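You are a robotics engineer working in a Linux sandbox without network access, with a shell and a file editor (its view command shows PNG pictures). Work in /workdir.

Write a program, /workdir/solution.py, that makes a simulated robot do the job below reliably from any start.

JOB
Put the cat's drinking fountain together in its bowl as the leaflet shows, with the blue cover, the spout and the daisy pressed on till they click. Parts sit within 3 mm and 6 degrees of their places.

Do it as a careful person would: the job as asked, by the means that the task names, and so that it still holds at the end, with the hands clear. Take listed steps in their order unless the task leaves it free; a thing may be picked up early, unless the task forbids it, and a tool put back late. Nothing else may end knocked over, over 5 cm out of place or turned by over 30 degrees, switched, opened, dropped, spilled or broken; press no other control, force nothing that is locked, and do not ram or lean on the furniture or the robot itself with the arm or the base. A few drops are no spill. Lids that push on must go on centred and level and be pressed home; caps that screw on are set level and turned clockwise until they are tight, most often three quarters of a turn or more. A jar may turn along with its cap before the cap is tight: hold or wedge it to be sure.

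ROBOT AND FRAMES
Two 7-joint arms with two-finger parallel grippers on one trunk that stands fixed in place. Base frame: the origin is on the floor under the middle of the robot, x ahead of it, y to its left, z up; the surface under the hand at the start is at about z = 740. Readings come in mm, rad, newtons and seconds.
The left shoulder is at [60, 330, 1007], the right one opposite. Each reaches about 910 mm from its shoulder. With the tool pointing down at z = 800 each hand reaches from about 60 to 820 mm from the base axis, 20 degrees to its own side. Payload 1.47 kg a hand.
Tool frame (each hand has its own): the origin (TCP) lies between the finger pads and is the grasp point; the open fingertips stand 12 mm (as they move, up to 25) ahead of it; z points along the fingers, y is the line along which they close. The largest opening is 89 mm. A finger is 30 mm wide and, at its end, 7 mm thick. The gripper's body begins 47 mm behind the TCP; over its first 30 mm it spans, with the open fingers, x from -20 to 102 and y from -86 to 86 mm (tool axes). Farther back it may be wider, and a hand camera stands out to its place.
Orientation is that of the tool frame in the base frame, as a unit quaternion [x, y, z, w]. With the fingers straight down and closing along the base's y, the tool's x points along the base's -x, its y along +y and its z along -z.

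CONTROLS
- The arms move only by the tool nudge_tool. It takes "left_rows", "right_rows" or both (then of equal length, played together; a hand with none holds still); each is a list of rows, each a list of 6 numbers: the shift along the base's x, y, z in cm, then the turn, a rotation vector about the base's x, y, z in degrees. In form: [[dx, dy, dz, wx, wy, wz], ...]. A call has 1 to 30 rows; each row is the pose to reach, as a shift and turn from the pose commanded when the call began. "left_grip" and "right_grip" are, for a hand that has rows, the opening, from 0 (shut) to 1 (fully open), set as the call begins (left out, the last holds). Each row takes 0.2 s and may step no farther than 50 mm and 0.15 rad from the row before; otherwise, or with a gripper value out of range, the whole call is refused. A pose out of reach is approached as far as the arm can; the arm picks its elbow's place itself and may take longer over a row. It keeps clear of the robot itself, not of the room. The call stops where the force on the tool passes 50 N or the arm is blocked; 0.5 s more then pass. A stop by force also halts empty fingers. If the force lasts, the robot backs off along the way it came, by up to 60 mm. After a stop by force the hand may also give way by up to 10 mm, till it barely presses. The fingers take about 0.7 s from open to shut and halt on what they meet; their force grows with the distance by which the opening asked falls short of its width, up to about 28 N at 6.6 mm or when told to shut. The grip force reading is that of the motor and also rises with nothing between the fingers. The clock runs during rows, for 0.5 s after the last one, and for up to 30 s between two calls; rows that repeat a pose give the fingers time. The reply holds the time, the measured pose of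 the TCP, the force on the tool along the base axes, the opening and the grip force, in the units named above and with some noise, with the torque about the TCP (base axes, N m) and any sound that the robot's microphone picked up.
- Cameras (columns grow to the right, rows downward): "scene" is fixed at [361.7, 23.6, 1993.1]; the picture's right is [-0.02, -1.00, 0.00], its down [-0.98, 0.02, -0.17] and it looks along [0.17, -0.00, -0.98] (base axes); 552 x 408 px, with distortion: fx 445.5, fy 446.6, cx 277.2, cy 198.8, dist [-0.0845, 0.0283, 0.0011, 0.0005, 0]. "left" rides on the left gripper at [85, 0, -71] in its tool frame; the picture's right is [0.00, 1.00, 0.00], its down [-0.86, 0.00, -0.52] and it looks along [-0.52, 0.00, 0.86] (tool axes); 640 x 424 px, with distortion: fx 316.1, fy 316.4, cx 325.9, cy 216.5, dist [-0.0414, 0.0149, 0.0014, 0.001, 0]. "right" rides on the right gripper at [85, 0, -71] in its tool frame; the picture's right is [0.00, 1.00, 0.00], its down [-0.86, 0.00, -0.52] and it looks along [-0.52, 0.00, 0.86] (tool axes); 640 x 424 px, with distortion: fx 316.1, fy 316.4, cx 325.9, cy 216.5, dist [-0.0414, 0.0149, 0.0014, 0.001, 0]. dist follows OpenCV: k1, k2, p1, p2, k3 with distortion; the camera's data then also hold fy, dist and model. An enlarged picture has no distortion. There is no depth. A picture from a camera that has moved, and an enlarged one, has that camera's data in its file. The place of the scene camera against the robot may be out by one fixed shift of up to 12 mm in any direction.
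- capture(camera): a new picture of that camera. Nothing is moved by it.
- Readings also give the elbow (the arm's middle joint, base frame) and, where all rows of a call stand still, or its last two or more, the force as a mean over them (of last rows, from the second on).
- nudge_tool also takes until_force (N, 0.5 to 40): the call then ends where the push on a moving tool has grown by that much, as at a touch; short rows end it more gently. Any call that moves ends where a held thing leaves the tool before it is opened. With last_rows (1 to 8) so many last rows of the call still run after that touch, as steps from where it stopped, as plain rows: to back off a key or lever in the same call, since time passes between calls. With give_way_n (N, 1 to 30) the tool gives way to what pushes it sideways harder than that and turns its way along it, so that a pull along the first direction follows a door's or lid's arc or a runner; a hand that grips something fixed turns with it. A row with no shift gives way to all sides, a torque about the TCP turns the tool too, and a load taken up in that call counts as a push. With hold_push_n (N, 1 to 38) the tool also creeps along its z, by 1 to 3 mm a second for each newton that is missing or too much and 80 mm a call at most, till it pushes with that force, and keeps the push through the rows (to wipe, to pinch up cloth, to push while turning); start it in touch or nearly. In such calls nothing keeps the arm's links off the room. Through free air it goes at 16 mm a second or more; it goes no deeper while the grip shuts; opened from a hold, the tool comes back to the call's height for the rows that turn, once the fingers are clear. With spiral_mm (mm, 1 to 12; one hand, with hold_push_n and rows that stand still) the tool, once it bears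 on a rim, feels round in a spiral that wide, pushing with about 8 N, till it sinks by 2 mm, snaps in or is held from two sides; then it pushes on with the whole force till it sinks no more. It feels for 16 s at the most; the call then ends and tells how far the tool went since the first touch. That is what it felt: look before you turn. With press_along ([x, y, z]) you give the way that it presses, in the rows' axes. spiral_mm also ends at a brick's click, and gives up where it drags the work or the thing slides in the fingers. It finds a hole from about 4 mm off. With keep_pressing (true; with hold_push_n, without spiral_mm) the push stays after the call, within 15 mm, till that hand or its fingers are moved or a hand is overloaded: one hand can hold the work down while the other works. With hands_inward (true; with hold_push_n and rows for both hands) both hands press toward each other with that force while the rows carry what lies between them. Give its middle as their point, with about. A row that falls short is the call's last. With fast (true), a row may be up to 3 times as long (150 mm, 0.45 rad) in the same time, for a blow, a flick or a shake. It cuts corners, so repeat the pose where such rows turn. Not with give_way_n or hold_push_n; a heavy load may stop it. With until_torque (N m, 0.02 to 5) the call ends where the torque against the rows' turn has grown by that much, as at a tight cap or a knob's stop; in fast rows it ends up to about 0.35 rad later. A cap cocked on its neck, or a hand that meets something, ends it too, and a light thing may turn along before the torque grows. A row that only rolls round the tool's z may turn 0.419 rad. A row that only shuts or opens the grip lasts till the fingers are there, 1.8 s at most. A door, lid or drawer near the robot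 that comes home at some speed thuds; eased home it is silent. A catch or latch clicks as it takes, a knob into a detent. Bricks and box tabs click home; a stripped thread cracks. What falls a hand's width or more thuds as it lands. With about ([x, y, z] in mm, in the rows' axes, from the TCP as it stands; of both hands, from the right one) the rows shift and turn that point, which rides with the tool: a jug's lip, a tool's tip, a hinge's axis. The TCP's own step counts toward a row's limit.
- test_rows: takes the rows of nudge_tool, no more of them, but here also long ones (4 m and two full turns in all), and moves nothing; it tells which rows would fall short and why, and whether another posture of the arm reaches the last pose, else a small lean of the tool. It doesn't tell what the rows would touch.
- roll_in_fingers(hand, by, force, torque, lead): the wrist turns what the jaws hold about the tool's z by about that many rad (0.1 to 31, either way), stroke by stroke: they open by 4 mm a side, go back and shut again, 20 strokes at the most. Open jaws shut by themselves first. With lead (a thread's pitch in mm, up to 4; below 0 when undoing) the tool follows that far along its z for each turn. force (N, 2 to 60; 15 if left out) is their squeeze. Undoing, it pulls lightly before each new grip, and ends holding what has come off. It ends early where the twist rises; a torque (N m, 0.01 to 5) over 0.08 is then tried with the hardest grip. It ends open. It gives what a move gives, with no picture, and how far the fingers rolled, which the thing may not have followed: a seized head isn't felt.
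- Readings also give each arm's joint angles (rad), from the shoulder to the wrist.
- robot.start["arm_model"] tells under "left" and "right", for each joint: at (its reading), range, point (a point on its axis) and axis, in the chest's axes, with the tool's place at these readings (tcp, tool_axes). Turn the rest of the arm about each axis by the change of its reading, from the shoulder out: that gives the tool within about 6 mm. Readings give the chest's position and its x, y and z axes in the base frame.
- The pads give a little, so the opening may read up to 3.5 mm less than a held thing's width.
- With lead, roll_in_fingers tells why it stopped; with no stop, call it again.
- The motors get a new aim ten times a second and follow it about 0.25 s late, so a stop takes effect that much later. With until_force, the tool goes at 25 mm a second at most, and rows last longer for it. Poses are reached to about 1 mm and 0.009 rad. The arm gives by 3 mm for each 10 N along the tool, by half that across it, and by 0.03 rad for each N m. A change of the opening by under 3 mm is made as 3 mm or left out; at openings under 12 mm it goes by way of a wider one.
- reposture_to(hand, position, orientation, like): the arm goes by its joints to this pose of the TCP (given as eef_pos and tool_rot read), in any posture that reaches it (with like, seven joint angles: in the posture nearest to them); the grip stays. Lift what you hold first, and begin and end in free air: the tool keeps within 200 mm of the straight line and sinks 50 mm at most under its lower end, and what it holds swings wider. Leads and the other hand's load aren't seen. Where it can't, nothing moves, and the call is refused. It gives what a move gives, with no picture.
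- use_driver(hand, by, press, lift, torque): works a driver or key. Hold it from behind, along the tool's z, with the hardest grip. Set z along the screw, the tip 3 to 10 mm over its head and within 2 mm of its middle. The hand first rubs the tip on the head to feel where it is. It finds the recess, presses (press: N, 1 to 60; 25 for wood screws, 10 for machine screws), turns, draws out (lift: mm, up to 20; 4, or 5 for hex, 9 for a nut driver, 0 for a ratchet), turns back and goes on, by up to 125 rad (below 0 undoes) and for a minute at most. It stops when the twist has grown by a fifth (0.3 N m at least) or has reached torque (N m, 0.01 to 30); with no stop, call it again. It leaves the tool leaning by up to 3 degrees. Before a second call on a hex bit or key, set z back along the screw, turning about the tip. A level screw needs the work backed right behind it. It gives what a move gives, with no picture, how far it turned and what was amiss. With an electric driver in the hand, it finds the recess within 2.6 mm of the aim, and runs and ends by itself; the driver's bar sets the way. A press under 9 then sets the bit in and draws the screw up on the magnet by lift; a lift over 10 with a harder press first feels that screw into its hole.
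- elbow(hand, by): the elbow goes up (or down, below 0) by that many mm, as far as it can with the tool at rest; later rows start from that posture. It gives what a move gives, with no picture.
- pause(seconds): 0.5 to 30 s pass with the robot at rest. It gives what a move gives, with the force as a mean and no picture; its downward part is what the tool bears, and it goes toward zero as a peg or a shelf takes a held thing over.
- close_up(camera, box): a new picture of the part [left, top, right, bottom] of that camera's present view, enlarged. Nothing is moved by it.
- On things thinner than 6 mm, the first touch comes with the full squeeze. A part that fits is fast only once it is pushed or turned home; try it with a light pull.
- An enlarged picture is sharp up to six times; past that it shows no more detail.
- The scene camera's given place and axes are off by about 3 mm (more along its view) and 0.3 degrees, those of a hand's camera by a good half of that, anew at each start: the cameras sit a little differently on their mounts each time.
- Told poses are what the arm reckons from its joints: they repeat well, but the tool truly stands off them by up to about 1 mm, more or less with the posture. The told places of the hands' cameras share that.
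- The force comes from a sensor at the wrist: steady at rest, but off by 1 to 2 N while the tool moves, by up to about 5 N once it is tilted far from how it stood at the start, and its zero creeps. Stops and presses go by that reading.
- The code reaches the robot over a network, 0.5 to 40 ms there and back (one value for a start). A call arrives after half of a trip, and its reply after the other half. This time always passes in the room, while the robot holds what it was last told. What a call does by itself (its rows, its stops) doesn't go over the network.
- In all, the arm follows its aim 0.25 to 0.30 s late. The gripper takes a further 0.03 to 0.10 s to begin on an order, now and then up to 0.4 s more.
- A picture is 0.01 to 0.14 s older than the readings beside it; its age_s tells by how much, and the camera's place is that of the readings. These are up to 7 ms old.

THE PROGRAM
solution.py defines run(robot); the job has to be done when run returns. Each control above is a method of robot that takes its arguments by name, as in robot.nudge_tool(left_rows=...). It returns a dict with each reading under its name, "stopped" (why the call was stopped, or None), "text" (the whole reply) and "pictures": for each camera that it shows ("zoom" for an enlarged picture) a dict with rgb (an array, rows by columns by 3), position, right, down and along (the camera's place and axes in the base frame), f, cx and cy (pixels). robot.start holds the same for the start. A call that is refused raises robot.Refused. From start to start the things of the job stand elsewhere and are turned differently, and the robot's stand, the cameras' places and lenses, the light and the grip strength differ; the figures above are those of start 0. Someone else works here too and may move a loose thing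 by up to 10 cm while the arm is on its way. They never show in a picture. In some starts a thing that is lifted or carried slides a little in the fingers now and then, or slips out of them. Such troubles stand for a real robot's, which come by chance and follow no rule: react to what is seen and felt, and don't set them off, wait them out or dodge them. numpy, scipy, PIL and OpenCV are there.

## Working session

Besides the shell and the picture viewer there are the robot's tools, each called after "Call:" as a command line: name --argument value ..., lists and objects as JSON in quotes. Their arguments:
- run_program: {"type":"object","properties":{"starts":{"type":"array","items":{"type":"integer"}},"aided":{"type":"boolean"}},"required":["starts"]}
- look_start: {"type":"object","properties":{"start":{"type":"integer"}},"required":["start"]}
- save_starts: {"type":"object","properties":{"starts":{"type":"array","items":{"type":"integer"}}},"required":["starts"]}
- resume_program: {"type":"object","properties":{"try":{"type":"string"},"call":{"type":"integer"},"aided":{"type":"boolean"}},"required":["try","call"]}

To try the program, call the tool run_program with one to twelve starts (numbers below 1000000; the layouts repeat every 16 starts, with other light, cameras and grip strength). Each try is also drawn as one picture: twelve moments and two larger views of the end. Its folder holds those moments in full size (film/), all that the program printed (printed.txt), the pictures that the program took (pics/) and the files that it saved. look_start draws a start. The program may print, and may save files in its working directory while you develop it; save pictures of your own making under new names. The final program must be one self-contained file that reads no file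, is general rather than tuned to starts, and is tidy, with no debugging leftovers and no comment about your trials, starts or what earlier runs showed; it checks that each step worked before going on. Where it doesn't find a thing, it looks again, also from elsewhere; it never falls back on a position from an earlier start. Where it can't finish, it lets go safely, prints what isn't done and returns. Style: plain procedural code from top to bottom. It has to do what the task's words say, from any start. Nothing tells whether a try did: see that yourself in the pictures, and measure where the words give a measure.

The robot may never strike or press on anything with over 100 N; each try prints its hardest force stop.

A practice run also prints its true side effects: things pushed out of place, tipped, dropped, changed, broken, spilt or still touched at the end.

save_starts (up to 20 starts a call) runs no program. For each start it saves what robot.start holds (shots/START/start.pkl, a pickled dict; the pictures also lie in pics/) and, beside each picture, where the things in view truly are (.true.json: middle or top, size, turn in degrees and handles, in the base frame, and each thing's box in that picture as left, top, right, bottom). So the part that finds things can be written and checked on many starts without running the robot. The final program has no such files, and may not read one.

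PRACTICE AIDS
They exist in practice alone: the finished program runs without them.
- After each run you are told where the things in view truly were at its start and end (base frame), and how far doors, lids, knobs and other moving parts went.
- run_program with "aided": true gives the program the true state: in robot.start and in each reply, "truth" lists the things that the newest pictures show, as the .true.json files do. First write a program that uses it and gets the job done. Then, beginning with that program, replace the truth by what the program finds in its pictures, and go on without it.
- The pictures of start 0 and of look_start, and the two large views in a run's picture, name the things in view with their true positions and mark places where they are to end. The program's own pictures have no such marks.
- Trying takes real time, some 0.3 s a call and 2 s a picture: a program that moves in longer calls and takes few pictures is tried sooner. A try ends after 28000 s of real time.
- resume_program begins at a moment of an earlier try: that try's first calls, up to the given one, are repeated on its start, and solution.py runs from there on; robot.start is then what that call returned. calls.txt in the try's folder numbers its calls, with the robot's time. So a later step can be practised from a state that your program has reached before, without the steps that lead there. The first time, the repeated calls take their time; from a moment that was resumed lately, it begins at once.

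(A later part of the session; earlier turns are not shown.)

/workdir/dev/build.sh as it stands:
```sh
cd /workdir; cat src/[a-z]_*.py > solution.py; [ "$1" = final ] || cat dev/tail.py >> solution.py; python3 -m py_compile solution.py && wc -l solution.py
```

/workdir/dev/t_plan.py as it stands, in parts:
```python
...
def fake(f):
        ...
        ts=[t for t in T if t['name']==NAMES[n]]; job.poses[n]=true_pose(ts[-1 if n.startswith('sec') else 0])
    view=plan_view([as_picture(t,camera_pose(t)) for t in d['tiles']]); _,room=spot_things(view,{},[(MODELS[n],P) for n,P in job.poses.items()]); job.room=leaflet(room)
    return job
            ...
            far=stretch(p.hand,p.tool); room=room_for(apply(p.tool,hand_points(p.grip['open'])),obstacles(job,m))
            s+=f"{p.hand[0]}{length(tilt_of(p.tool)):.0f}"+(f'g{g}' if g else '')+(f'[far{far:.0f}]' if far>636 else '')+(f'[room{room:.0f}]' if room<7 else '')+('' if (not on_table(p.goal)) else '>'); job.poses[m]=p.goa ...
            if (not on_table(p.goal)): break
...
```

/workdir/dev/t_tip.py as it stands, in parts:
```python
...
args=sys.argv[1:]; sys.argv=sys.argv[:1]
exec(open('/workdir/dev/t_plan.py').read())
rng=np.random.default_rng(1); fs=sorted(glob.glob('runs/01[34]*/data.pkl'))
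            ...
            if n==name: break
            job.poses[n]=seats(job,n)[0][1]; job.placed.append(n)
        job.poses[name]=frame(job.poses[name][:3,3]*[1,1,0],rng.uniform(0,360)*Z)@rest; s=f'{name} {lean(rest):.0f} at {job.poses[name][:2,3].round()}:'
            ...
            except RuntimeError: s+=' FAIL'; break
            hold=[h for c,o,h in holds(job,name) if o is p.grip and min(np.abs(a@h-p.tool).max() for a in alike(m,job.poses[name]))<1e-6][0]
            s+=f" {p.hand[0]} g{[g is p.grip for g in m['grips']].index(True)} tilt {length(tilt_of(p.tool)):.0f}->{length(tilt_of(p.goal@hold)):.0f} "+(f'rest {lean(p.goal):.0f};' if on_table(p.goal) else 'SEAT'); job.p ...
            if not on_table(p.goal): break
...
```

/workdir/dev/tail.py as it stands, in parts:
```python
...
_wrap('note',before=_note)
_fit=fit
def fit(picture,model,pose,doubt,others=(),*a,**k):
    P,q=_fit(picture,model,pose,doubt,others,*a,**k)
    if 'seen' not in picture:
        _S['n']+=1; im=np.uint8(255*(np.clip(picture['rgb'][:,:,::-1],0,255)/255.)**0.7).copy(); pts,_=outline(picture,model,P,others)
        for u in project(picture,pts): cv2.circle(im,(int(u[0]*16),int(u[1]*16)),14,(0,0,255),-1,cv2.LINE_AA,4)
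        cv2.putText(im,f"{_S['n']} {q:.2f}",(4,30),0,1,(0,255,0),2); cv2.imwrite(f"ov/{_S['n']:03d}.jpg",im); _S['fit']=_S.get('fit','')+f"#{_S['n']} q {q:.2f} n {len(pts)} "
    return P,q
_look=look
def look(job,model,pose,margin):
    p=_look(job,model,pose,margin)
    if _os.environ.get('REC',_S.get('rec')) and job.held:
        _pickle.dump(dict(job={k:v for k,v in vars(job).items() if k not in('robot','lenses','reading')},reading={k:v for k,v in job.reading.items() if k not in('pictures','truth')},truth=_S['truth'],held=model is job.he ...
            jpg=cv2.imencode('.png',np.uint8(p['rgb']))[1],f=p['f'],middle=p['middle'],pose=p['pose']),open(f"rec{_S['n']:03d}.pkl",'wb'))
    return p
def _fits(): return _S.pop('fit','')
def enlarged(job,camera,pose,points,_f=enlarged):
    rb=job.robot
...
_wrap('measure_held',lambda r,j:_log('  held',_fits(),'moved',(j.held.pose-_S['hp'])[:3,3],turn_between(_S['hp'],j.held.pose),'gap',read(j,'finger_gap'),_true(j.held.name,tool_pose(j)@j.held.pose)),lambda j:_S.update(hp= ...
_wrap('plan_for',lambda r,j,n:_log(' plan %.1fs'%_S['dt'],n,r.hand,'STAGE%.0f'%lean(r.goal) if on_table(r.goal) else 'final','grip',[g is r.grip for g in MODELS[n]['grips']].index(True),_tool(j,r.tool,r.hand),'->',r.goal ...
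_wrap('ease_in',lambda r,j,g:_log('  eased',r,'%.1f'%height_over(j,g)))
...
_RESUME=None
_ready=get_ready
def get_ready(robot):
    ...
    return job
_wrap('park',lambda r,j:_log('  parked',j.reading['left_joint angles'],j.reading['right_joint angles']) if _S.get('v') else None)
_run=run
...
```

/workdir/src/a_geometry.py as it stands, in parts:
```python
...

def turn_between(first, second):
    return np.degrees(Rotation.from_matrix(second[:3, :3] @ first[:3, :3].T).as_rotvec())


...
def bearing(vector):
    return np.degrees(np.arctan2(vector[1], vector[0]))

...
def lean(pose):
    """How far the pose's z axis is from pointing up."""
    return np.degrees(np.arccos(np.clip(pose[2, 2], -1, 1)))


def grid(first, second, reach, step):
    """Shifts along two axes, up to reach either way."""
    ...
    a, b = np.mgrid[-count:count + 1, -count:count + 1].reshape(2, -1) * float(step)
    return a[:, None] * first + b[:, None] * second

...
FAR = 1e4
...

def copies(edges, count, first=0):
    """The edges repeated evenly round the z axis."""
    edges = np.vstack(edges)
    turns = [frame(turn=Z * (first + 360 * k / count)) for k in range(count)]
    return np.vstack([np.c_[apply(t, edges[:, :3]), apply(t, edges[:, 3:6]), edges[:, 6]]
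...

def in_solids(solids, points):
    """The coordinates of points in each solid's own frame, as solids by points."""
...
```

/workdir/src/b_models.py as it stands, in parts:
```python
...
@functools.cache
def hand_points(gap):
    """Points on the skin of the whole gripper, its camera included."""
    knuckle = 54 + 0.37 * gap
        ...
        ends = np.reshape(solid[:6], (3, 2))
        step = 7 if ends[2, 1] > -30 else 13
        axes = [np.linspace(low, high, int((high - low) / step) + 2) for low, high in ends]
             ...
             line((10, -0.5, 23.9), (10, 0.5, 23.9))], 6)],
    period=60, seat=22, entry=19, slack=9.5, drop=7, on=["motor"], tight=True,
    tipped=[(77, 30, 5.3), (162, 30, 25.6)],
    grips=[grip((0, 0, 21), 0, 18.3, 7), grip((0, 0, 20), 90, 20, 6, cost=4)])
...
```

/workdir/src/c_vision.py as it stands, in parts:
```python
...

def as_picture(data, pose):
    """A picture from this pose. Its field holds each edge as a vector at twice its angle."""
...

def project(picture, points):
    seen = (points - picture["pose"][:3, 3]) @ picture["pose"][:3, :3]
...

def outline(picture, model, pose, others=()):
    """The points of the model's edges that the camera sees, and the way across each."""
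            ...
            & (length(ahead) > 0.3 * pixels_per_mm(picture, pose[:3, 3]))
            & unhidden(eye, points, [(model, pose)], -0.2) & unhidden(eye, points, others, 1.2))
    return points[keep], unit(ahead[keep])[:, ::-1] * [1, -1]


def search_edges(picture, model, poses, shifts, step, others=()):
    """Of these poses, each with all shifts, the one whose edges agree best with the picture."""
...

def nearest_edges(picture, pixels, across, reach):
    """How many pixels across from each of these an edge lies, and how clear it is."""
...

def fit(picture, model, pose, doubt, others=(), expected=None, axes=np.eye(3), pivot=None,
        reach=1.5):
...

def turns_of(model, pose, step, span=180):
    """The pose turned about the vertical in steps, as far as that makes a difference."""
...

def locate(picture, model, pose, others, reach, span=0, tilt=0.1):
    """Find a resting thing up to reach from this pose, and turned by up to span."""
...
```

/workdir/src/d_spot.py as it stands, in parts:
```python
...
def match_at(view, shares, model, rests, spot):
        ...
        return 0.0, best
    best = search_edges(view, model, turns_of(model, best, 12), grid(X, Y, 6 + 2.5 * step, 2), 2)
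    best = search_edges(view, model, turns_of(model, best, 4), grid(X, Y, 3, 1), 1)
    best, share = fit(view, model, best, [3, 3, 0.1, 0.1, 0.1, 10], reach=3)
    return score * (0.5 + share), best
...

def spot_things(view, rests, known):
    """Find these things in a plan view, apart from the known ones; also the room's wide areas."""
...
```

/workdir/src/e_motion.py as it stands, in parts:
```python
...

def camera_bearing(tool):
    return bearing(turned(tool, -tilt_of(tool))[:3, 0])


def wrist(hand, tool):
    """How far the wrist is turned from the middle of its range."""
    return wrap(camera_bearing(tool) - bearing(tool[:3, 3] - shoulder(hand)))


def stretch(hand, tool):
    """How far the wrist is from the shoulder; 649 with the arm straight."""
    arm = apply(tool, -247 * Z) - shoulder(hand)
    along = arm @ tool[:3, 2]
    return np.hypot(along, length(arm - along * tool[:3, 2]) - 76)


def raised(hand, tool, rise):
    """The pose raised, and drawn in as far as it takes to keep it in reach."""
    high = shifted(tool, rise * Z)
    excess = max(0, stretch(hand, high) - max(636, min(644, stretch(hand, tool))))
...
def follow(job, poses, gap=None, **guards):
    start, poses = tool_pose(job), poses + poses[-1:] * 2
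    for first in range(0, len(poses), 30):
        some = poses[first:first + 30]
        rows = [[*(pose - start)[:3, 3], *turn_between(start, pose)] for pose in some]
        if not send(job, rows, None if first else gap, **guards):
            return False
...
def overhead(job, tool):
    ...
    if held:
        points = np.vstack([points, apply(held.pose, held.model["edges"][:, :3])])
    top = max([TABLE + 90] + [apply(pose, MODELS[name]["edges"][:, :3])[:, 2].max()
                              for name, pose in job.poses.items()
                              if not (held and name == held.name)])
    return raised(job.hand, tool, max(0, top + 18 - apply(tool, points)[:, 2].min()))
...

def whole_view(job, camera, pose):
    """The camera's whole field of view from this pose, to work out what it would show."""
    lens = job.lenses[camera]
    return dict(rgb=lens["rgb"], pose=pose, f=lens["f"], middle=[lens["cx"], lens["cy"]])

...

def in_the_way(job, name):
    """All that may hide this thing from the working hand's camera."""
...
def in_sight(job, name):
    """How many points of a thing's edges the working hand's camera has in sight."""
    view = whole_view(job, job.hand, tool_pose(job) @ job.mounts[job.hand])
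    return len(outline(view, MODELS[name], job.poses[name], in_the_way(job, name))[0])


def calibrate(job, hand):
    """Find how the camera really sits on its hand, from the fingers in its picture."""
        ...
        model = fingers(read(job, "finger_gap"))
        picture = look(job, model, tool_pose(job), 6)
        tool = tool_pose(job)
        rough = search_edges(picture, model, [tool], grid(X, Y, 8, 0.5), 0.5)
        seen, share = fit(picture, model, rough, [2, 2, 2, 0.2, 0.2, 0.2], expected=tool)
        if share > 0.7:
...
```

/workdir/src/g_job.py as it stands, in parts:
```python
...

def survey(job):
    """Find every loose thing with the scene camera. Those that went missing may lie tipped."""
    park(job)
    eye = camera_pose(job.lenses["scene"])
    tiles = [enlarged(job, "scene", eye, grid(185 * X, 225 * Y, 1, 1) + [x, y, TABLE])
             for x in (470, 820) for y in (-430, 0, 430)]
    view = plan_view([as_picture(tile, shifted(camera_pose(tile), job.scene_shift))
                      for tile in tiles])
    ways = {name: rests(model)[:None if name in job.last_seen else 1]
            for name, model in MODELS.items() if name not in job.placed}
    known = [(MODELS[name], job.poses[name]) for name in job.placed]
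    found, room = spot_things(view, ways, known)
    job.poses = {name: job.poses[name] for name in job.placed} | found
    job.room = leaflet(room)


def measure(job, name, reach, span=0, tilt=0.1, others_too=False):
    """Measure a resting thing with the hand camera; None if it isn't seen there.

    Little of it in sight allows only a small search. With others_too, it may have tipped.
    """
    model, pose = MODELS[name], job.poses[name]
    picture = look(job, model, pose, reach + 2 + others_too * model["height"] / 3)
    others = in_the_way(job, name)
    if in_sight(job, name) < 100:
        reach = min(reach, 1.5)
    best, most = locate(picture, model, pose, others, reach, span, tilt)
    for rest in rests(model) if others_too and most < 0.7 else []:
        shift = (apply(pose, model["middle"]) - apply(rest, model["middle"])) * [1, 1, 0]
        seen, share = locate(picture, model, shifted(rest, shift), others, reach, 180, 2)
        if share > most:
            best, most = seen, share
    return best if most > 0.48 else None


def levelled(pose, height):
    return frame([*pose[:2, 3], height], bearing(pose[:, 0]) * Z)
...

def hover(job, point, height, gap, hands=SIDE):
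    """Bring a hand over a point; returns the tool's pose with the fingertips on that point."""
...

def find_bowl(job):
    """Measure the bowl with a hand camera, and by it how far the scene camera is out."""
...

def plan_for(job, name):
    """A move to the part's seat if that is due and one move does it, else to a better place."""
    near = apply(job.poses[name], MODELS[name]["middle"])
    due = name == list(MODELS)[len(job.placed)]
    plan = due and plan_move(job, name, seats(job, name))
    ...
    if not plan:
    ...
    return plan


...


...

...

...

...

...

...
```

```bash
cd /workdir; cat > /tmp/e.py <<'E'
exec(open('/workdir/dev/ed.py').read())
# ---- geometry: vectorised bearing and lean
sub('src/a_geometry.py',[
("np.arctan2(vector[1], vector[0])","np.arctan2(vector[..., 1], vector[..., 0])"),
("np.clip(pose[2, 2], -1, 1)","np.clip(pose[..., 2, 2], -1, 1)"),
])
# ---- vision
put('src/c_vision.py','def as_picture(','def project(','''def as_picture(data, pose, others=()):
    """A picture from this pose, with the things that may hide what is looked for.

    Its field holds each edge as a vector at twice its angle.
    """
    rgb = np.float32(data["rgb"])
    smooth = cv2.GaussianBlur(rgb, (0, 0), 1.5)
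    dx, dy = (cv2.Sobel(smooth, -1, 1 - k, k, scale=0.125) for k in (0, 1))
    double = np.dstack([(dx * dx - dy * dy).mean(2), (2 * dx * dy).mean(2)])
    field = unit(double) * contrast(np.sqrt(length(double)), smooth.mean(2))[..., None]
    return dict(rgb=rgb, smooth=cv2.GaussianBlur(rgb, (0, 0), 1.0), fields={0: np.float32(field)},
                pose=pose, f=data["f"], middle=np.array([data["cx"], data["cy"]]), others=others)


''')
sub('src/c_vision.py',[
("def outline(picture, model, pose, others=()):","def outline(picture, model, pose):"),
("""            & unhidden(eye, points, [(model, pose)], -0.2) & unhidden(eye, points, others, 1.2))""",
"""            & unhidden(eye, points, [(model, pose)], -0.2)
            & unhidden(eye, points, picture["others"], 1.2))"""),
])
put('src/c_vision.py','def search_edges(','def nearest_edges(','''def agreement(picture, model, pose, shifts, step):
    """For each shift of the pose, how well the model's edges agree with the picture's."""
    points, across = outline(picture, model, pose)
    if len(points) < 15:
        return np.zeros(len(shifts))
    if step not in picture["fields"]:
        blur = max(0.7, 0.5 * step * pixels_per_mm(picture, pose[:3, 3]))
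        field = cv2.GaussianBlur(picture["fields"][0], (0, 0), blur)
        picture["fields"][step] = field * float(max(1, 0.5 * blur))
    some = np.linspace(0, len(points) - 1, min(len(points), 300 if len(shifts) < 900 else 120))
    a, b = across[some.astype(int)].T
    pixels = project(picture, points[some.astype(int)] + shifts[:, None])
    agree = (sample(picture["fields"][step], pixels) * np.c_[a * a - b * b, 2 * a * b]).sum(-1)
    return (np.minimum(agree, 1) * within(picture, pixels)).mean(1)


def best_shift(pictures, model, pose, shifts, step):
    """The best agreement with the pictures among these shifts, and the pose shifted so."""
    scores = np.mean([agreement(picture, model, pose, shifts, step) for picture in pictures], 0)
    return scores.max(), shifted(pose, shifts[scores.argmax()]) if scores.max() > 0 else pose


def search_edges(pictures, model, poses, shifts, step):
    """Of these poses, each with all shifts, the one that agrees best with the pictures."""
    return max((best_shift(pictures, model, pose, shifts, step) for pose in poses), key=first)[1]


''')
put('src/c_vision.py','def fit(','def turns_of(','''def misfits(picture, model, pose, axes, about, window):
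    """A row for each visible edge point: how far off the picture's edge lies, how clear that
    is, and how shifts along the axes, turns about them and a change of size move the point."""
    points, across = outline(picture, model, pose)
    if not len(points):
        return np.zeros((0, 9))
    pixels = project(picture, points)
    moves = [*axes.T, *[np.cross(np.radians(axis), points - about) for axis in axes.T],
             (points - apply(pose, model["middle"])) / model["size"]]
    effects = [((project(picture, points + move / 10) - pixels) * across).sum(1) * 10
               for move in moves]
    return np.array([*nearest_edges(picture, pixels, across, window), *effects]).T


def fit(pictures, model, pose, doubt, expected=None, axes=np.eye(3), pivot=None, reach=1.5):
    """Move the pose till the model's edges lie on those in the pictures.

    Doubt tells how far it may be from the expected pose, along these axes and about them
    at the pivot. Blur may make the thing look a little larger or smaller than it is.
    Returns the pose and the share of the visible edges that were found.
    """
    expected = pose if expected is None else expected
    pivot = model["middle"] if pivot is None else pivot
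    stiffness, share = np.diag(1 / np.square([*doubt, 0.2])), 0.0
    for narrowing in (1, 0.7, 0.5, 0.35, 0.25, 0.25):
        scale, about = pixels_per_mm(pictures[0], apply(pose, model["middle"])), apply(pose, pivot)
        window, noise = max(2.5, reach * narrowing * scale), 0.3 + 0.08 * scale
        rows = np.vstack([misfits(one, model, pose, axes, about, window) for one in pictures])
        if len(rows) < 15:
            return pose, 0.0
        offsets, clear, effect, change = rows[:, 0], rows[:, 1], rows[:, 2:], np.zeros(7)
        strayed = np.r_[(about - apply(expected, pivot)) @ axes,
                        turn_between(expected, pose) @ axes, 0]
        for softness in (1, 0.6, 0.4, 0.3):
            misfit = (offsets - effect @ change) / max(noise, softness * window)
            weight = clear / (1 + misfit ** 2) ** 2 * min(1, 40 / len(rows)) / noise ** 2
            change = np.linalg.solve(effect.T * weight @ effect + stiffness,
                                     effect.T * weight @ offsets - stiffness @ strayed)
        pose = shifted(turned(pose, axes @ change[3:6], about), axes @ change[:3])
        share = np.mean((clear > 0.5) & (np.abs(offsets - effect @ change) < 0.8 + 0.2 * scale))
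    return pose, share


''')
put('src/c_vision.py','def locate(',None,'''def locate(pictures, model, pose, reach, span=0, tilt=0.1):
    """Find a resting thing up to reach from this pose, and turned by up to span."""
    while reach > 1:
        step = max(0.5, reach / 8)
        turn = min(10, 80 * step / model["radius"])
        pose = search_edges(pictures, model, turns_of(model, pose, turn, span),
                            grid(X, Y, reach, step), step)
        reach, span = 1.5 * step, min(span, turn)
    yaw = 3 if model["period"] or lean(pose) > 10 else 0.01
    return fit(pictures, model, pose, [2, 2, 0.3 + 0.3 * tilt, tilt, tilt, yaw], reach=1)


def fallen_poses(model, turn):
    """The thing turned every way that it may come to lie, in steps of this angle."""
    return [frame(turn=angle * heading(towards)) @ frame(turn=spin * Z) @ frame(-model["middle"])
            for angle in np.arange(0, 45 if model["radius"] > 50 else 185, turn)
            for towards in np.arange(0, 360, turn / max(np.sin(np.radians(angle)), 0.01))
            for spin in np.arange(0, model["period"] or 1, turn)]


def new_edges(picture):
    """The picture without the edges of the things that are known."""
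    known = np.zeros(picture["rgb"].shape[:2], np.uint8)
    for model, pose in picture["others"]:
        known[tuple(np.int32(project(picture, outline(picture, model, pose)[0]) + 0.5).T[::-1])] = 1
    unknown = cv2.dilate(known, np.ones((5, 5))) == 0
    return dict(picture, fields={0: picture["fields"][0] * unknown[..., None]}, others=())


def locate_fallen(pictures, model, place, things):
    """Find a thing that lies anyhow near this place, on the table or on these things.

    Returns the pose and how well its edges agree with those that nothing else explains.
    """
    floor, sky = grid(X, Y, 200, 2) + [*place[:2], TABLE], place + 1e5 * Z
    hits = np.min([first_hits(*thing, sky, floor).min(0) for thing in things], 0, initial=1)
    tops = np.float32(sky[2] + hits * (TABLE - sky[2])).reshape(201, 201).T
    step, edges = np.clip(model["size"] / 10, 2.5, 5), model["edges"][::5]
    plain, shifts, rough = [new_edges(one) for one in pictures], grid(X, Y, 85, step), []
    for pose in fallen_poses(model, np.degrees(2.4 * step / model["size"])):
        points = apply(pose, edges[:, :3]) - np.abs(edges[:, 6:]) * Z
        cells = (points[:, :2] + shifts[:, None, :2]) / 2 + 100
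        for support in [tops] + [cv2.erode(tops, np.ones((9, 9)))] * (model["radius"] > 50):
            shifts[:, 2] = (sample(support, cells) - points[:, 2]).max(1) - place[2]
            rough.append(best_shift(plain, model, shifted(pose, place), shifts, step))
    nearby = np.vstack([grid(X, Y, step, step / 2) + k * step * Z for k in range(-3, 4)])
    fine = []
    for _, pose in sorted(rough, key=first)[-40:]:
        pose = search_edges(plain, model, [pose], nearby, step / 2)
        for reach in (1.5 * step, step, 1.5):
            pose = fit(pictures, model, pose, [3, 3, 3, 8, 8, 8], reach=reach)[0]
        fine.append(best_shift(plain, model, pose, np.zeros((1, 3)), 0.5))
    return max(fine, key=first)[::-1]
''')
sub('src/a_geometry.py',[("def grid(first, second, reach, step):","def first(option):\n    return option[0]\n\n\ndef grid(one, other, reach, step):"),("a[:, None] * first + b[:, None] * second","a[:, None] * one + b[:, None] * other"),
("def copies(edges, count, first=0):","def copies(edges, count, start=0):"),("(first + 360 * k / count)","(start + 360 * k / count)"),
("def turn_between(first, second):","def turn_between(start, end):"),("second[:3, :3] @ first[:3, :3].T","end[:3, :3] @ start[:3, :3].T")])
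# ---- spotting
sub('src/d_spot.py',[
("best = search_edges(view, model, turns_of(model, best, 12), grid(X, Y, 6 + 2.5 * step, 2), 2)","best = search_edges([view], model, turns_of(model, best, 12), grid(X, Y, 6 + 2.5 * step, 2), 2)"),
("search_edges(view, model, turns_of(model, best, 4)","search_edges([view], model, turns_of(model, best, 4)"),
("fit(view, model, best,","fit([view], model, best,"),
])
put('src/d_spot.py','def spot_things(',None,'''def spot_things(view, rests, earlier, placed):
    """Find these things in a plan view, first where they lay earlier; also the room round them."""
    shares = colour_shares(view)
    found = {name: pose for name, pose in earlier.items() if name in placed
             or colour_match(view, shares, MODELS[name], pose, grid(X, Y, 4, 2)).max() > 0.6}
    for name, pose in found.items():
        blank_out(shares, covered_by(view, MODELS[name], pose))
    sought = {name: ways for name, ways in rests.items() if name not in found}
    wide = {name: sought.pop(name) for name in list(sought) if MODELS[name]["radius"] > 50}
    found |= share_out(view, shares, wide, 50)
    other = np.pad((shares[WOOD] < 0.5) | ~view["seen"], 1, constant_values=True)
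    other[:, :50] = other[:, -50:] = True
    labels = cv2.connectedComponents(np.uint8(other))[1]
    room = labels[1:-1, 1:-1] == labels[0, 0]
    blank_out(shares, room)
    return found | share_out(view, shares, sought, 4), room & view["seen"]
''')
# ---- motion
put('src/e_motion.py','def camera_bearing(','def raised(','''def camera_bearing(tool):
    """The bearing of the hand's camera, once the tool is set upright."""
    x, z = tool[..., :3, 0], tool[..., :3, 2]
    return bearing(x + z * x[..., 2:] / (1 - z[..., 2:]))


def wrist(hand, tool):
    """How far the wrist is turned from the middle of its range."""
    return wrap(camera_bearing(tool) - bearing(tool[..., :3, 3] - shoulder(hand)))


def stretch(hand, tool):
    """How far the wrist is from the shoulder; 649 with the arm straight."""
    axis = tool[..., :3, 2]
    arm = tool[..., :3, 3] - 247 * axis - shoulder(hand)
    return np.hypot((arm * axis).sum(-1), length(np.cross(arm, axis)) - 76)


''')
sub('src/e_motion.py',[
('''    for first in range(0, len(poses), 30):
        some = poses[first:first + 30]''','''    for done in range(0, len(poses), 30):
        some = poses[done:done + 30]'''),("None if first else gap","None if done else gap"),
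('''def whole_view(job, camera, pose):''','''def whole_view(job, camera, pose, others=()):'''),
('''f=lens["f"], middle=[lens["cx"], lens["cy"]])''','''f=lens["f"], middle=[lens["cx"], lens["cy"]],
                others=others)'''),
('''    view = whole_view(job, job.hand, tool_pose(job) @ job.mounts[job.hand])
    return len(outline(view, MODELS[name], job.poses[name], in_the_way(job, name))[0])''',
'''    view = whole_view(job, job.hand, tool_pose(job) @ job.mounts[job.hand], in_the_way(job, name))
    return len(outline(view, MODELS[name], job.poses[name])[0])'''),
('''        picture = look(job, model, tool_pose(job), 6)
        tool = tool_pose(job)
        rough = search_edges(picture, model, [tool], grid(X, Y, 8, 0.5), 0.5)
        seen, share = fit(picture, model, rough,''','''        picture = dict(look(job, None, apply(tool_pose(job), model["edges"][:, :3]), 6), others=())
        tool = tool_pose(job)
        rough = search_edges([picture], model, [tool], grid(X, Y, 8, 0.5), 0.5)
        seen, share = fit([picture], model, rough,'''),
('''[apply(pose, MODELS[name]["edges"][:, :3])[:, 2].max()
                              for name, pose in job.poses.items()
                              if not (held and name == held.name)])''','''[edge_points(MODELS[name], pose)[:, 2].max()
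                              for name, pose in job.poses.items()
                              if not (held and name == held.name)])'''),
('apply(held.pose, held.model["edges"][:, :3])','edge_points(held.model, held.pose)'),
('apply(tool_pose(job), model["edges"][:, :3])','edge_points(model, tool_pose(job))'),
])
put('src/e_motion.py','def look(','def in_the_way(','')
sub('src/e_motion.py',[('def calibrate(','''def look(job, name, points, margin):
    """A picture of these points of a thing from the working hand, once that is at rest."""
    note(job, job.robot.pause(seconds=0.5))
    camera, points = tool_pose(job) @ job.mounts[job.hand], points + grid(X, Y, 1, 1)[:, None] * margin
    data = enlarged(job, job.hand, camera, points.reshape(-1, 3))
    return as_picture(data, camera, in_the_way(job, name))


def calibrate(''')])
sub('src/a_geometry.py',[('def in_solids(','''def middle_of(model, pose):
    return apply(pose, model["middle"])


def edge_points(model, pose):
    return apply(pose, model["edges"][:, :3])


def in_solids(''')])
E
python3 /tmp/e.py
cat > src/f_plan.py <<'E'


# ---------------------------------------------------------------- choosing how to take and put
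# A choice has poses to choose from, a first cost for each, and a further cost that is
# worked out only for those that may win. What can't be done costs infinitely much.

def obstacles(job, but):
    return [(MODELS[name], pose) for name, pose in job.poses.items() if name != but] + job.room


def room_for(points, things):
    """The least distance of these points from the things, up to 12 mm."""
    least = 12.0
    for model, pose in things:
        near = points[length(points - middle_of(model, pose)) < model["size"] + 15]
        if len(near):
            least = min(least, clearance(model, pose, near).min())
    return least


def posture_cost(hand, tools, rise=0):
    """How awkward these poses, and the way straight up from them, are for the arm."""
    tilt, turn = 180 - lean(tools), np.abs(wrist(hand, tools))
    far = np.maximum(stretch(hand, tools), stretch(hand, shifted(tools, rise * Z)))
    cost = tilt / 12 + (turn / 100) ** 2 + (np.maximum(0, far - 600) / 22) ** 2
    cost += np.maximum(0, far - 640) / 3
    return np.where((tilt > 56) | (turn > 135) | (far > 646), np.inf, cost)


def table_cost(tools, gap, least):
    """How near the open hand comes to the table at these poses."""
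    low = (tools[:, 2, :3] @ hand_points(gap, FAR).T).min(1) + tools[:, 2, 3] - TABLE
    return np.where(low < least, np.inf, 2 * np.maximum(0, 1.5 - low))


def backed(tool, distance):
    return tool @ frame(-distance * Z)


def crowding_cost(hand, tool, gap, things, least):
    """How narrow it is for the open hand at this pose and on its way there."""
    room = 12.0
    for back, up in ((0, 0), (15, 0), (30, 0), (30, 20), (30, 45), (30, 75), (0, 25), (0, 60)):
        points = apply(raised(hand, backed(tool, back), up), hand_points(gap))
        room = min(room, room_for(points[points[:, 2] < TABLE + 200], things))
        if room < least:
            return np.inf
    return (12 - room) / 6 + max(0, 3 * least - room)


@functools.cache
def spins(period):
    """The turns after which a thing looks just the same."""
    return np.array([frame(turn=angle * Z) for angle in range(0, 360, period or 15)])


def cheapest(choice, limit=np.inf):
    """The whole cost and the pose of the best of a choice; no pose if none is under the limit."""
    best = None
    for k in np.argsort(choice.costs):
        if choice.costs[k] >= limit:
            break
        cost = choice.costs[k] + choice.further_cost(choice.poses[k])
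        if cost < limit:
            limit, best = cost, choice.poses[k]
    return limit, best


def takings(job, hand, name, hold, gap):
    """The choice of the tool's poses for taking the part where it lies, with this hold."""
    model, pose, things = MODELS[name], job.poses[name], obstacles(job, name)

    def further_cost(tool):
        if room_for(apply(tool, hand_points(gap)), [(model, pose)]) < 0:
            return np.inf
        eye = (backed(tool, 30) @ job.mounts[hand])[:3, 3]
        seen = unhidden(eye, edge_points(model, pose)[::9], things, 0).mean()
        return crowding_cost(hand, tool, gap, things, 2) + 6 * (1 - seen)

    tools = pose @ spins(model["period"]) @ hold
    turn = np.abs(wrist(hand, tools) - wrist(hand, tool_pose(job, hand)))
    costs = posture_cost(hand, tools) + table_cost(tools, gap, -1.5)
    costs += turn / 400 if hand == job.hand else 0.3
    return SimpleNamespace(poses=tools, costs=costs, further_cost=further_cost)


def puttings(job, hand, name, hold, gap, goals):
    """The choice of the part's poses for putting it on one of the goals, with this hold."""
    model, things = MODELS[name], obstacles(job, name)
    rise, drop = (0, 0) if goals.aside else (model["entry"] + 12, model.get("drop", 0))

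    def further_cost(goal):
        return crowding_cost(hand, shifted(goal @ hold, drop * Z), gap, things, 1 + goals.aside)

    tools = goals.poses @ hold
    costs = goals.costs + posture_cost(hand, tools, rise)
    costs[costs < np.inf] += table_cost(tools[costs < np.inf], gap, -4)
    return SimpleNamespace(poses=goals.poses, costs=costs, further_cost=further_cost)


def holds(job, name):
    """The ways to hold a part as it lies: cost, grip and the tool's pose on the part."""
    grips, tipped, tilts = MODELS[name]["grips"], lean(job.poses[name]), range(-48, 49, 4)
    if tipped > 10:
        tilts = {wrap(tilt + side * round(tipped)) for tilt in range(-55, 56, 5) for side in (-1, 1)}
        grips = grips + [dict(one, open=round(one["width"] + 8), cost=one["cost"] + 3)
                         for one in grips]
    return [(one["cost"] + abs(aside) / 9 + (depth < one["depth"]) * 2, one,
             one["pose"] @ frame(turn=tilt * Y) @ frame([aside, 0, depth - tip(one["width"])]))
            for one in grips for tilt in sorted(tilts, key=abs)
            for aside in (0, 5, -5, 9, -9) for depth in (one["depth"], 4)]


def can_take(job, name):
    return any(cheapest(takings(job, hand, name, hold, one["open"]))[1] is not None
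               for _, one, hold in holds(job, name) for hand in SIDE)


def plan_move(job, name, goals):
    """The best hand, grip and taking pose for moving a part to one of the goals, or None."""
    ways, best, least = [], None, np.inf
    for cost, one, hold in holds(job, name) if len(goals.poses) else []:
        for hand in SIDE:
            taking = takings(job, hand, name, hold, one["open"])
            if taking.costs.min() < np.inf:
                putting = puttings(job, hand, name, hold, one["open"], goals)
                bound = cost + taking.costs.min() + putting.costs.min()
                ways.append((bound, cost, hand, one, taking, putting))
    for bound, cost, hand, one, taking, putting in sorted(ways, key=first):
        if bound >= least - 0.2:
            break
        to_take, tool = cheapest(taking, least - cost - putting.costs.min())
        to_put, goal = cheapest(putting, least - cost - to_take) if tool is not None else (0, None)
        if goal is not None:
            least = cost + to_take + to_put
            best = SimpleNamespace(hand=hand, grip=one, tool=tool, goal=goal, aside=goals.aside)
    return best


def seats(job, name):
    """The goals where the part belongs. A filter fits either half of the tray that is free."""
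    model, turn = MODELS[name], bearing(job.poses["tray" if "filter" in name else "bowl"][:, 0])
    place = np.mean([job.poses[other][:3, 3] for other in model["on"]], 0)
    place[2] = job.poses["bowl"][2, 3] + model["seat"]
    poses = frame(place, turn * Z) @ spins(180 if model is FILTER else model["period"])
    for other in job.placed:
        if MODELS[other] is model and other != name:
            poses = poses[poses[:, :3, 0] @ job.poses[other][:3, 0] < 0]
    return SimpleNamespace(poses=poses, costs=np.zeros(len(poses)), aside=False)


def free_places(job, name, near, rest):
    """Goals on the table, in easy reach and with room all round. If tipped, top to the robot."""
    model, places = MODELS[name], grid(X, Y, 480, 30) + [540, 0, TABLE]
    reach = np.min([length((places - shoulder(hand))[:, :2]) for hand in SIDE], 0)
    room = np.min([length((places - middle_of(other, pose))[:, :2]) - other["radius"]
                   for other, pose in obstacles(job, name)], 0) - model["radius"]
    cost = length((places - near)[:, :2]) / 200 + np.maximum(0, 70 - room + lean(rest) / 3) / 10
    cost[(room < 20) | (reach > 620) | (np.abs(places[:, 0] - 540) > 150)
         | (np.abs(places[:, 1]) > 530 - model["radius"])] = np.inf
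    best = [k for k in np.argsort(cost)[:4] if cost[k] < np.inf]
    turns = (150, 180, 210) if lean(rest) > 5 else range(0, model["period"] or 1, 30)
    ways = np.vstack([frame(turn=turn * Z) @ rest @ spins(model["period"]) for turn in turns])
    poses = [shifted(way, (places[k] - middle_of(model, way)) * [1, 1, 0])
             for k in best for way in ways]
    return SimpleNamespace(poses=np.reshape(poses, (-1, 4, 4)),
                           costs=np.repeat(cost[best], len(ways)), aside=True)
E
cat > /tmp/e.py <<'E'
exec(open('/workdir/dev/ed.py').read())
sub('src/b_models.py',[('''def hand_points(gap):
    """Points on the skin of the whole gripper, its camera included."""''','''def hand_points(gap, spacing=7):
    """Points on the skin of the whole gripper, its camera included; closest on the fingers."""'''),
("step = 7 if ends[2, 1] > -30 else 13","step = spacing if ends[2, 1] > -30 else spacing + 6"),
("on=[\"motor\"], tight=True,\n","on=[\"motor\"], tight=True, spins=True,\n")])
put('src/g_job.py','def survey(','def levelled(','''def survey(job):
    """Find every loose thing with the scene camera. Once one went missing, they may lie tipped."""
    park(job)
    eye = camera_pose(job.lenses["scene"])
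    tiles = [enlarged(job, "scene", eye, grid(185 * X, 225 * Y, 1, 1) + [x, y, TABLE])
             for x in (470, 820) for y in (-430, 0, 430)]
    view = plan_view([as_picture(tile, shifted(camera_pose(tile), job.scene_shift))
                      for tile in tiles])
    ways = {name: rests(model)[:None if job.last_seen else 1] for name, model in MODELS.items()}
    job.poses, room = spot_things(view, ways, job.poses, job.placed)
    job.room = leaflet(room)


def measure(job, name, reach, span=0, tilt=0.1, others_too=False):
    """Measure a resting thing with the hand camera; None if it isn't seen there.

    Little of it in sight allows only a small search. With others_too, it may have tipped.
    """
    model, pose = MODELS[name], job.poses[name]
    pictures = [look(job, name, edge_points(model, pose),
                     reach + 2 + others_too * model["height"] / 3)]
    if in_sight(job, name) < 100:
        reach = min(reach, 1.5)
    best, most = locate(pictures, model, pose, reach, span, tilt)
    for rest in rests(model) if others_too and most < 0.7 else []:
        shift = (middle_of(model, pose) - middle_of(model, rest)) * [1, 1, 0]
        seen, share = locate(pictures, model, shifted(rest, shift), reach, 180, 2)
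        if share > most:
            best, most = seen, share
    return best if most > 0.48 else None


''')
put('src/g_job.py','def hover(','def find_bowl(','''def hover(job, point, height, gap, hands=SIDE, turns=range(-90, 91, 15)):
    """Bring a hand over a point; returns the tool's pose with the fingertips on that point."""
    options = []
    for hand in hands:
        now, outward = wrist(hand, tool_pose(job, hand)), bearing(point - shoulder(hand))
        for turn in turns:
            for tilt in range(0, 49, 8):
                tool = turned(upright_tool(point, outward + turn), tilt * heading(outward - 90))
                tool = backed(tool, tip(gap))
                cost = posture_cost(hand, tool, 8) + tilt / 2 + (hand != job.hand)
                options.append((cost + abs(turn - now) / 100, hand, tool))
    cost, hand, tool = min(options, key=first)
    if cost == np.inf:
        raise RuntimeError("a thing lies out of reach")
    use(job, hand)
    travel(job, raised(hand, tool, height), gap)
    return tool


def search_round(job, name, place):
    """Look round a place from two sides with a hand camera, for a thing that lies anyhow."""
    pictures = []
    for turn in (-50, 50):
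        hover(job, place, 120, 88, turns=[turn])
        pictures.append(look(job, name, [place], 100 + MODELS[name]["radius"] / 2))
    pose, agree = locate_fallen(pictures, MODELS[name], place, obstacles(job, name))
    if agree > 0.4:
        job.poses[name] = pose


def find(job, name):
    """Find a thing with the scene camera, or else from close by, place after place."""
    survey(job)
    last = job.last_seen.setdefault(name, np.array([600, 0, TABLE])) if name not in job.poses \\
        else job.last_seen.get(name, FAR * Z)
    if name in job.poses and length(middle_of(MODELS[name], job.poses[name]) - last) > 15:
        return
    job.poses.pop(name, None)
    places = [np.array([x, y, TABLE]) for x in (420, 590, 760) for y in range(-425, 426, 170)]
    places.sort(key=lambda place: length(place - last))
    stack = [job.poses["bowl"][:3, 3]] if job.placed else []
    for place in [last] + stack + places:
        over_stack = stack and length((place - stack[0])[:2]) < 70
        attempt(job, search_round, name, np.r_[place[:2], TABLE + (60 if over_stack else 15)])
        if name in job.poses:
            return
    raise LookupError(f"the {name} can't be found")


''')
put('src/g_job.py','def plan_for(','def see_again(','''def plan_for(job, name):
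    """A move to the part's seat if that is due and one move does it, else to a better place."""
    near = middle_of(MODELS[name], job.poses[name])
    due = name == list(MODELS)[len(job.placed)]
    plan = due and plan_move(job, name, seats(job, name))
    for rest in sorted(rests(MODELS[name]), key=lean):
        plan = plan or plan_move(job, name, free_places(job, name, near, rest))
    if not plan:
        raise RuntimeError(f"the {name} can't be taken where it lies")
    return plan


def shut_in_by(job, name):
    """A later part that can be taken now, but no more once this one is in place."""
    after = SimpleNamespace(**vars(job))
    after.poses = job.poses | {name: seats(job, name).poses[0]}
    for other in job.poses:
        if other not in job.placed + [name] and not can_take(after, other) and can_take(job, other):
            return other


''')
sub('src/g_job.py',[
("and not on_table(plan.goal):","and not plan.aside:"),
("goal = None if on_table(plan.goal) else","goal = None if plan.aside else"),
("picture = look(job, model, tool_pose(job) @ held.pose, 8)","pictures = [look(job, held.name, edge_points(model, tool_pose(job) @ held.pose), 8)]"),
('''    tool, others = tool_pose(job), in_the_way(job, held.name)
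    expected, across = tool @ held.pose, tool[:3, 1]
''','''    tool = tool_pose(job)
    expected, across = tool @ held.pose, tool[:3, 1]
'''),
('''fit(picture, model, expected, [0.8, 0.3, 0.5, 0.6 * droop, 2, 0.8], others,
                      axes=axes, pivot=pivot)''','''fit(pictures, model, expected, [0.8, 0.3, 0.5, 0.6 * droop, 2, 0.8], expected,
                      axes, pivot)'''),
("search_edges(picture, model, swung, grid(axes[:, 0], axes[:, 2], 9, 1), 1, others)","search_edges(pictures, model, swung, grid(axes[:, 0], axes[:, 2], 9, 1), 1)"),
("fit(picture, model, slid, [1.2, 0.3, 4, droop, 8, 0.8], others, expected,","fit(pictures, model, slid, [1.2, 0.3, 4, droop, 8, 0.8], expected,"),
('''    return best_putting(job, job.hand, held.name, inverse(held.pose), held.grip["open"], goals)[1]''',
'''    choice = puttings(job, job.hand, held.name, inverse(held.pose), held.grip["open"], goals)
    return cheapest(choice)[1]'''),
("free_places(job, held.name, near, [rest])","free_places(job, held.name, near, rest)"),
('apply(now, held.model["edges"][:, :3])','edge_points(held.model, now)'),
])
put('src/g_job.py','def check_seat(','def put_aside(','''def in_place(job, name):
    """Whether the part, as last measured, sits in its seat."""
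    model, pose = MODELS[name], job.poses[name]
    for seat in seats(job, name).poses:
        off = middle_of(model, pose) - middle_of(model, seat)
        turn = length(turn_between(seat, pose))
        if not model["period"] or model.get("spins"):
            turn = lean(pose)
        if length(off[:2]) < 2.6 and abs(off[2]) < 3 and turn < 5:
            return True
    return False


def check_seat(job, name):
    """Look whether the part sits in its place, and click it home if it is one that clicks."""
    model, base = MODELS[name], MODELS[name]["on"][-1]
    level, gap = model.get("press", (model["height"], 70))
    top = apply(job.poses[name], model["middle"] * [1, 1, 0] + level * Z)
    tool = hover(job, top, 100 if model["radius"] > 50 else 55, max(gap, 50))
    change = measure_stack(job, base, 4) if in_sight(job, base) >= 15 else None
    if change is not None:
        job.poses[name] = change @ job.poses[name]
    seen = measure(job, name, 5, 30, tilt=2)
    if seen is None:
        miss(job, name, "isn't in its place")
    job.poses[name] = seen
    if not in_place(job, name):
        raise RuntimeError(f"the {name} sits askew")
    job.poses[name] = levelled(seen, TABLE + model["seat"])
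    job.placed.append(name)
    clicks = sum("press" in MODELS[other] for other in job.placed)
    for _ in range(3):
        if "press" in model and job.clicks < clicks:
            set_gap(job, gap)
            tool[:3, 3] = apply(job.poses[name], level * Z)
            press(job, backed(tool, tip(gap)), clicks)


''')
sub('src/g_job.py',[
('''    if name not in job.poses:
        survey(job)
    if name not in job.poses:
        raise RuntimeError(f"the {name} can't be found")
    if name == "bowl":
        return find_bowl(job)
''','''    if name not in job.poses:
        find(job, name)
    if name == "bowl":
        return find_bowl(job)
    if in_place(job, name):
        return check_seat(job, name)
''')])
put('src/g_job.py','def get_ready(',None,'''def new_job(robot):
    job = SimpleNamespace(robot=robot, reading=robot.start, lenses=robot.start["pictures"],
                          mounts={}, poses={}, last_seen={}, placed=[], room=[], clicks=0,
                          hand=None, held=None, measured_by=None, scene_shift=np.zeros(3))
    for hand in SIDE:
        job.mounts[hand] = inverse(tool_pose(job, hand)) @ camera_pose(job.lenses[hand])
    return job


def get_ready(job, hand):
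    """Bring an arm into a known posture and measure its camera."""
    use(job, hand)
    reposture(job, upright_tool([430, 300 * SIDE[hand], 1010], -60 * SIDE[hand]),
              [0.3, -0.5, -0.4, 2.4, -0.2, 1.25, -1.0])
    calibrate(job, hand)


def attempt(job, step, *arguments):
    """Do a step, and report it if it goes wrong."""
    try:
        step(job, *arguments)
    except (RuntimeError, job.robot.Refused) as trouble:
        print(f"Setback: {trouble}.")


def assemble(job):
    """Fit the parts in the leaflet's order, each with several goes, up to one that fails."""
    for name in MODELS:
        for _ in range(10):
            if name not in job.placed:
                attempt(job, fit_part, name)
        if name not in job.placed:
            raise LookupError(f"the {name} didn't get into its place")


def run(robot):
    job = new_job(robot)
    for hand in SIDE:
        attempt(job, get_ready, hand)
    try:
        assemble(job)
    except LookupError as trouble:
        print(f"Giving up: {trouble}.")
    if job.held:
        attempt(job, put_aside)
    attempt(job, park)
    undone = [f"the {name} is not in place" for name in MODELS if name not in job.placed]
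    if job.clicks < sum("press" in MODELS[name] for name in job.placed):
        undone.append("not every click was heard")
    print("Not done: " + "; ".join(undone) + "." if undone else "The fountain is together.")
''')
import re,glob
for f in glob.glob('/workdir/src/[b-g]_*.py'):
    s=open(f).read()
    s=re.sub(r'apply\(([\w.\[\]@() ]+?), ([\w.\[\]]+)\["middle"\]\)',lambda m:f'middle_of({m[2]}, {m[1]})',s)
    open(f,'w').write(s)
# dev hooks
put('dev/tail.py','_fit=fit','def _fits','''_fit=fit
def _draw(picture,model,P,q):
    _S['n']+=1; im=np.uint8(255*(np.clip(picture['rgb'][:,:,::-1],0,255)/255.)**0.7).copy(); pts,_=outline(picture,model,P)
    for u in project(picture,pts): cv2.circle(im,(int(u[0]*16),int(u[1]*16)),14,(0,0,255),-1,cv2.LINE_AA,4)
    cv2.putText(im,f"{_S['n']} {q:.2f}",(4,30),0,1,(0,255,0),2); cv2.imwrite(f"ov/{_S['n']:03d}.jpg",im); _S['fit']=_S.get('fit','')+f"#{_S['n']} q {q:.2f} n {len(pts)} "
def fit(pictures,model,*a,**k):
    P,q=_fit(pictures,model,*a,**k)
    if 'seen' not in pictures[0] and len(pictures)==1: _draw(pictures[0],model,P,q)
    return P,q
def _slim(p): return dict(rgb=np.uint8(p['rgb']),f=p['f'],cx=p['middle'][0],cy=p['middle'][1],pose=p['pose'],others=p['others'])
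def _fallen(r,pictures,model,place,things):
    name=[n for n in MODELS if MODELS[n] is model][0]
    _pickle.dump(dict(pics=[_slim(p) for p in pictures],name=name,place=place,things=things,truth=_S['truth']),open(f"fallen{_S['n']+1:03d}.pkl",'wb'))
    for p in pictures: _draw(p,model,*r)
    _log('  fallen %.0fs'%_S['dt'],name,'round',place,_fits(),_pose(r[0]),_true(name,r[0]))
_wrap('locate_fallen',_fallen)
''')
sub('dev/tail.py',[("if on_table(r.goal) else 'final'","if r.aside else 'final'"),("[g is r.grip for g in MODELS[n]['grips']].index(True)","[g['pose'] is r.grip['pose'] for g in MODELS[n]['grips']].index(True),r.grip['open']"),
("'->',r.goal[:3,3]","'->',r.goal[:3,3].round()")])
put('dev/tail.py','_ready=get_ready',"_wrap('park'",'''_new=new_job; _ready=get_ready
def get_ready(job,hand):
    if not _RESUME: _ready(job,hand)
def new_job(robot):
    if not _RESUME: return _new(robot)
    import base64,zlib
    d=_pickle.loads(zlib.decompress(base64.b64decode(_RESUME[1])))
    if d['held']: d['held'].model=MODELS[d['held'].name]
    lenses={c:robot.capture(camera=c)['pictures'][c] for c in ('scene','left','right')}
    job=SimpleNamespace(robot=robot,reading=robot.pause(seconds=0.5),lenses=lenses,**d); _S['calls']+=_RESUME[0]
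    return job
''')
sub('dev/t_plan.py',[("spot_things(view,{},[(MODELS[n],P) for n,P in job.poses.items()])","spot_things(view,{},job.poses,list(job.poses))"),("seats(job,n)[0][1]","seats(job,n).poses[0]"),("(not on_table(p.goal))","(not p.aside)"),("g is p.grip","g['pose'] is p.grip['pose']")])
sub('dev/t_tip.py',[("seats(job,n)[0][1]","seats(job,n).poses[0]"),("on_table(p.goal)","p.aside"),("g is p.grip","g['pose'] is p.grip['pose']"),("o is p.grip and min(np.abs(a@h-p.tool).max() for a in alike(m,job.poses[name]))","np.abs(job.poses[name]@spins(m['period'])@h-p.tool).max((1,2)).min()")])
E
python3 /tmp/e.py && sh dev/build.sh && python3 -m pyflakes solution.py 2>&1 | head; grep -n "middle_of" src/*.py | cut -c1-150 | head -40
(OMP_NUM_THREADS=1 python3 dev/t_plan.py 0 2 > /tmp/p0.txt 2>&1 &  OMP_NUM_THREADS=1 python3 dev/t_plan.py 1 2 > /tmp/p1.txt 2>&1; wait); cat /tmp/p0.txt /tmp/p1.txt
```

```text
1730 solution.py
python3.13: No module named pyflakes
src/a_geometry.py:158:def middle_of(model, pose):
src/c_vision.py:119:             (points - middle_of(model, pose)) / model["size"]]
src/c_vision.py:136:        scale, about = pixels_per_mm(pictures[0], middle_of(model, pose)), apply(pose, pivot)
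src/c_vision.py:158:    middle = middle_of(model, pose)
src/d_spot.py:45:    rays = middle_of(model, pose) + grid(X, Y, reach, step) - eye
src/d_spot.py:75:        middle = middle_of(model, rest)
src/e_motion.py:76:    job.last_seen[name] = middle_of(MODELS[name], job.poses.pop(name))
src/f_plan.py:15:        near = points[length(points - middle_of(model, pose)) < model["size"] + 15]
src/f_plan.py:156:    room = np.min([length((places - middle_of(other, pose))[:, :2]) - other["radius"]
src/f_plan.py:164:    poses = [shifted(way, (places[k] - middle_of(model, way)) * [1, 1, 0])
src/g_job.py:42:        shift = (middle_of(model, pose) - middle_of(model, rest)) * [1, 1, 0]
src/g_job.py:103:    if name in job.poses and length(middle_of(MODELS[name], job.poses[name]) - last) > 15:
src/g_job.py:146:    near = middle_of(MODELS[name], job.poses[name])
src/g_job.py:230:    droop = 5 if abs(middle_of(model, held.pose)[1]) > 50 else 1
src/g_job.py:364:        off = middle_of(model, pose) - middle_of(model, seat)
src/g_job.py:401:    near = middle_of(held.model, tool_pose(job) @ held.pose)
t0 6s [912.   10.5] mot:l0 rot:l0 cov:r0 foa:l0 spo:r0 tra:l4 fir:l0 sec:r0 dis:r22g1 dai:r32g1[far640][room6]
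t2 17s [ 860. -171.] mot:r0 rot:l20 cov:l16[far638][room5] foa:l0 spo:r0 tra:l0g4>l0 fir:l0g1 sec:r0 dis:r22g1 dai:r0g1
t4 5s [901. 153.] mot:l0 rot:l0 cov:l0 foa:l0 spo:l0 tra:l0 fir:l0 sec:r4 dis:r22g1 dai:l0g1
t6 7s [894. -86.] mot:l4 rot:r0 cov:l0 foa:r24[far639][room6] spo:r0 tra:l0 fir:l0 sec:r0g1 dis:r22g1 dai:r0g1
t10 6s [899. 139.] mot:l0 rot:l0 cov:l28 foa:l0 spo:l20 tra:l0 fir:l0g1 sec:l4[far639] dis:r22g1 dai:l0g1
t12 5s [881.   89.5] mot:l16[far640] rot:l0 cov:l12 foa:l0 spo:l8 tra:l0 fir:l0 sec:l0 dis:r22 dai:l0g1
t14 6s [879.   78.5] mot:l0 rot:l0 cov:r0 foa:l0 spo:r4 tra:l4 fir:l0 sec:r0 dis:r22g1 dai:l24g1
t8 7s [935.  10.] mot:l8 rot:r0 cov:l8 foa:r0 spo:r4 tra:l8 fir:r0 sec:r4 dis:(daisy)r24[far645][room6]>r22g1 dai:r4g1
t1 6s [865. -83.] mot:l0 rot:l0 cov:r24 foa:l0 spo:r12 tra:l0 fir:r0 sec:r0 dis:r22g1 dai:l0g1
t3 8s [867. -72.] mot:l8 rot:r0 cov:r0 foa:r0 spo:r0 tra:l16 fir:l4 sec:r0 dis:r22g1 dai:r8g1[far641][room4]
t5 6s [895.  132.5] mot:l0g1 rot:l8 cov:l0 foa:l0 spo:l0 tra:l0 fir:r4 sec:r20g1 dis:r22g1 dai:l0g1
t7 5s [884.   65.5] mot:l0 rot:l0 cov:l0 foa:r0 spo:r12 tra:l0 fir:l0 sec:r0 dis:r22g1 dai:r24g1
t11 6s [908.   -6.5] mot:l0 rot:l0 cov:r0 foa:l0 spo:r0 tra:l0 fir:l0 sec:r0 dis:r22g1 dai:l32[room7]
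t13 7s [854.  -97.5] mot:r0 rot:l36 cov:r0 foa:r12[room6] spo:r0 tra:l4 fir:r0 sec:r0g1 dis:r22g1 dai:r0g1
t15 9s [867.   41.5] mot:l0 rot:r4 cov:l12 foa:r16[far638][room4] spo:r0 tra:l0 fir:l0g1 sec:l0 dis:r22g1 dai:r0g1
t9 6s [891.  -37.5] mot:l0 rot:l0 cov:l0 foa:r20 spo:r4 tra:l8 fir:l0 sec:r0 dis:r22g1 dai:l0g1
```

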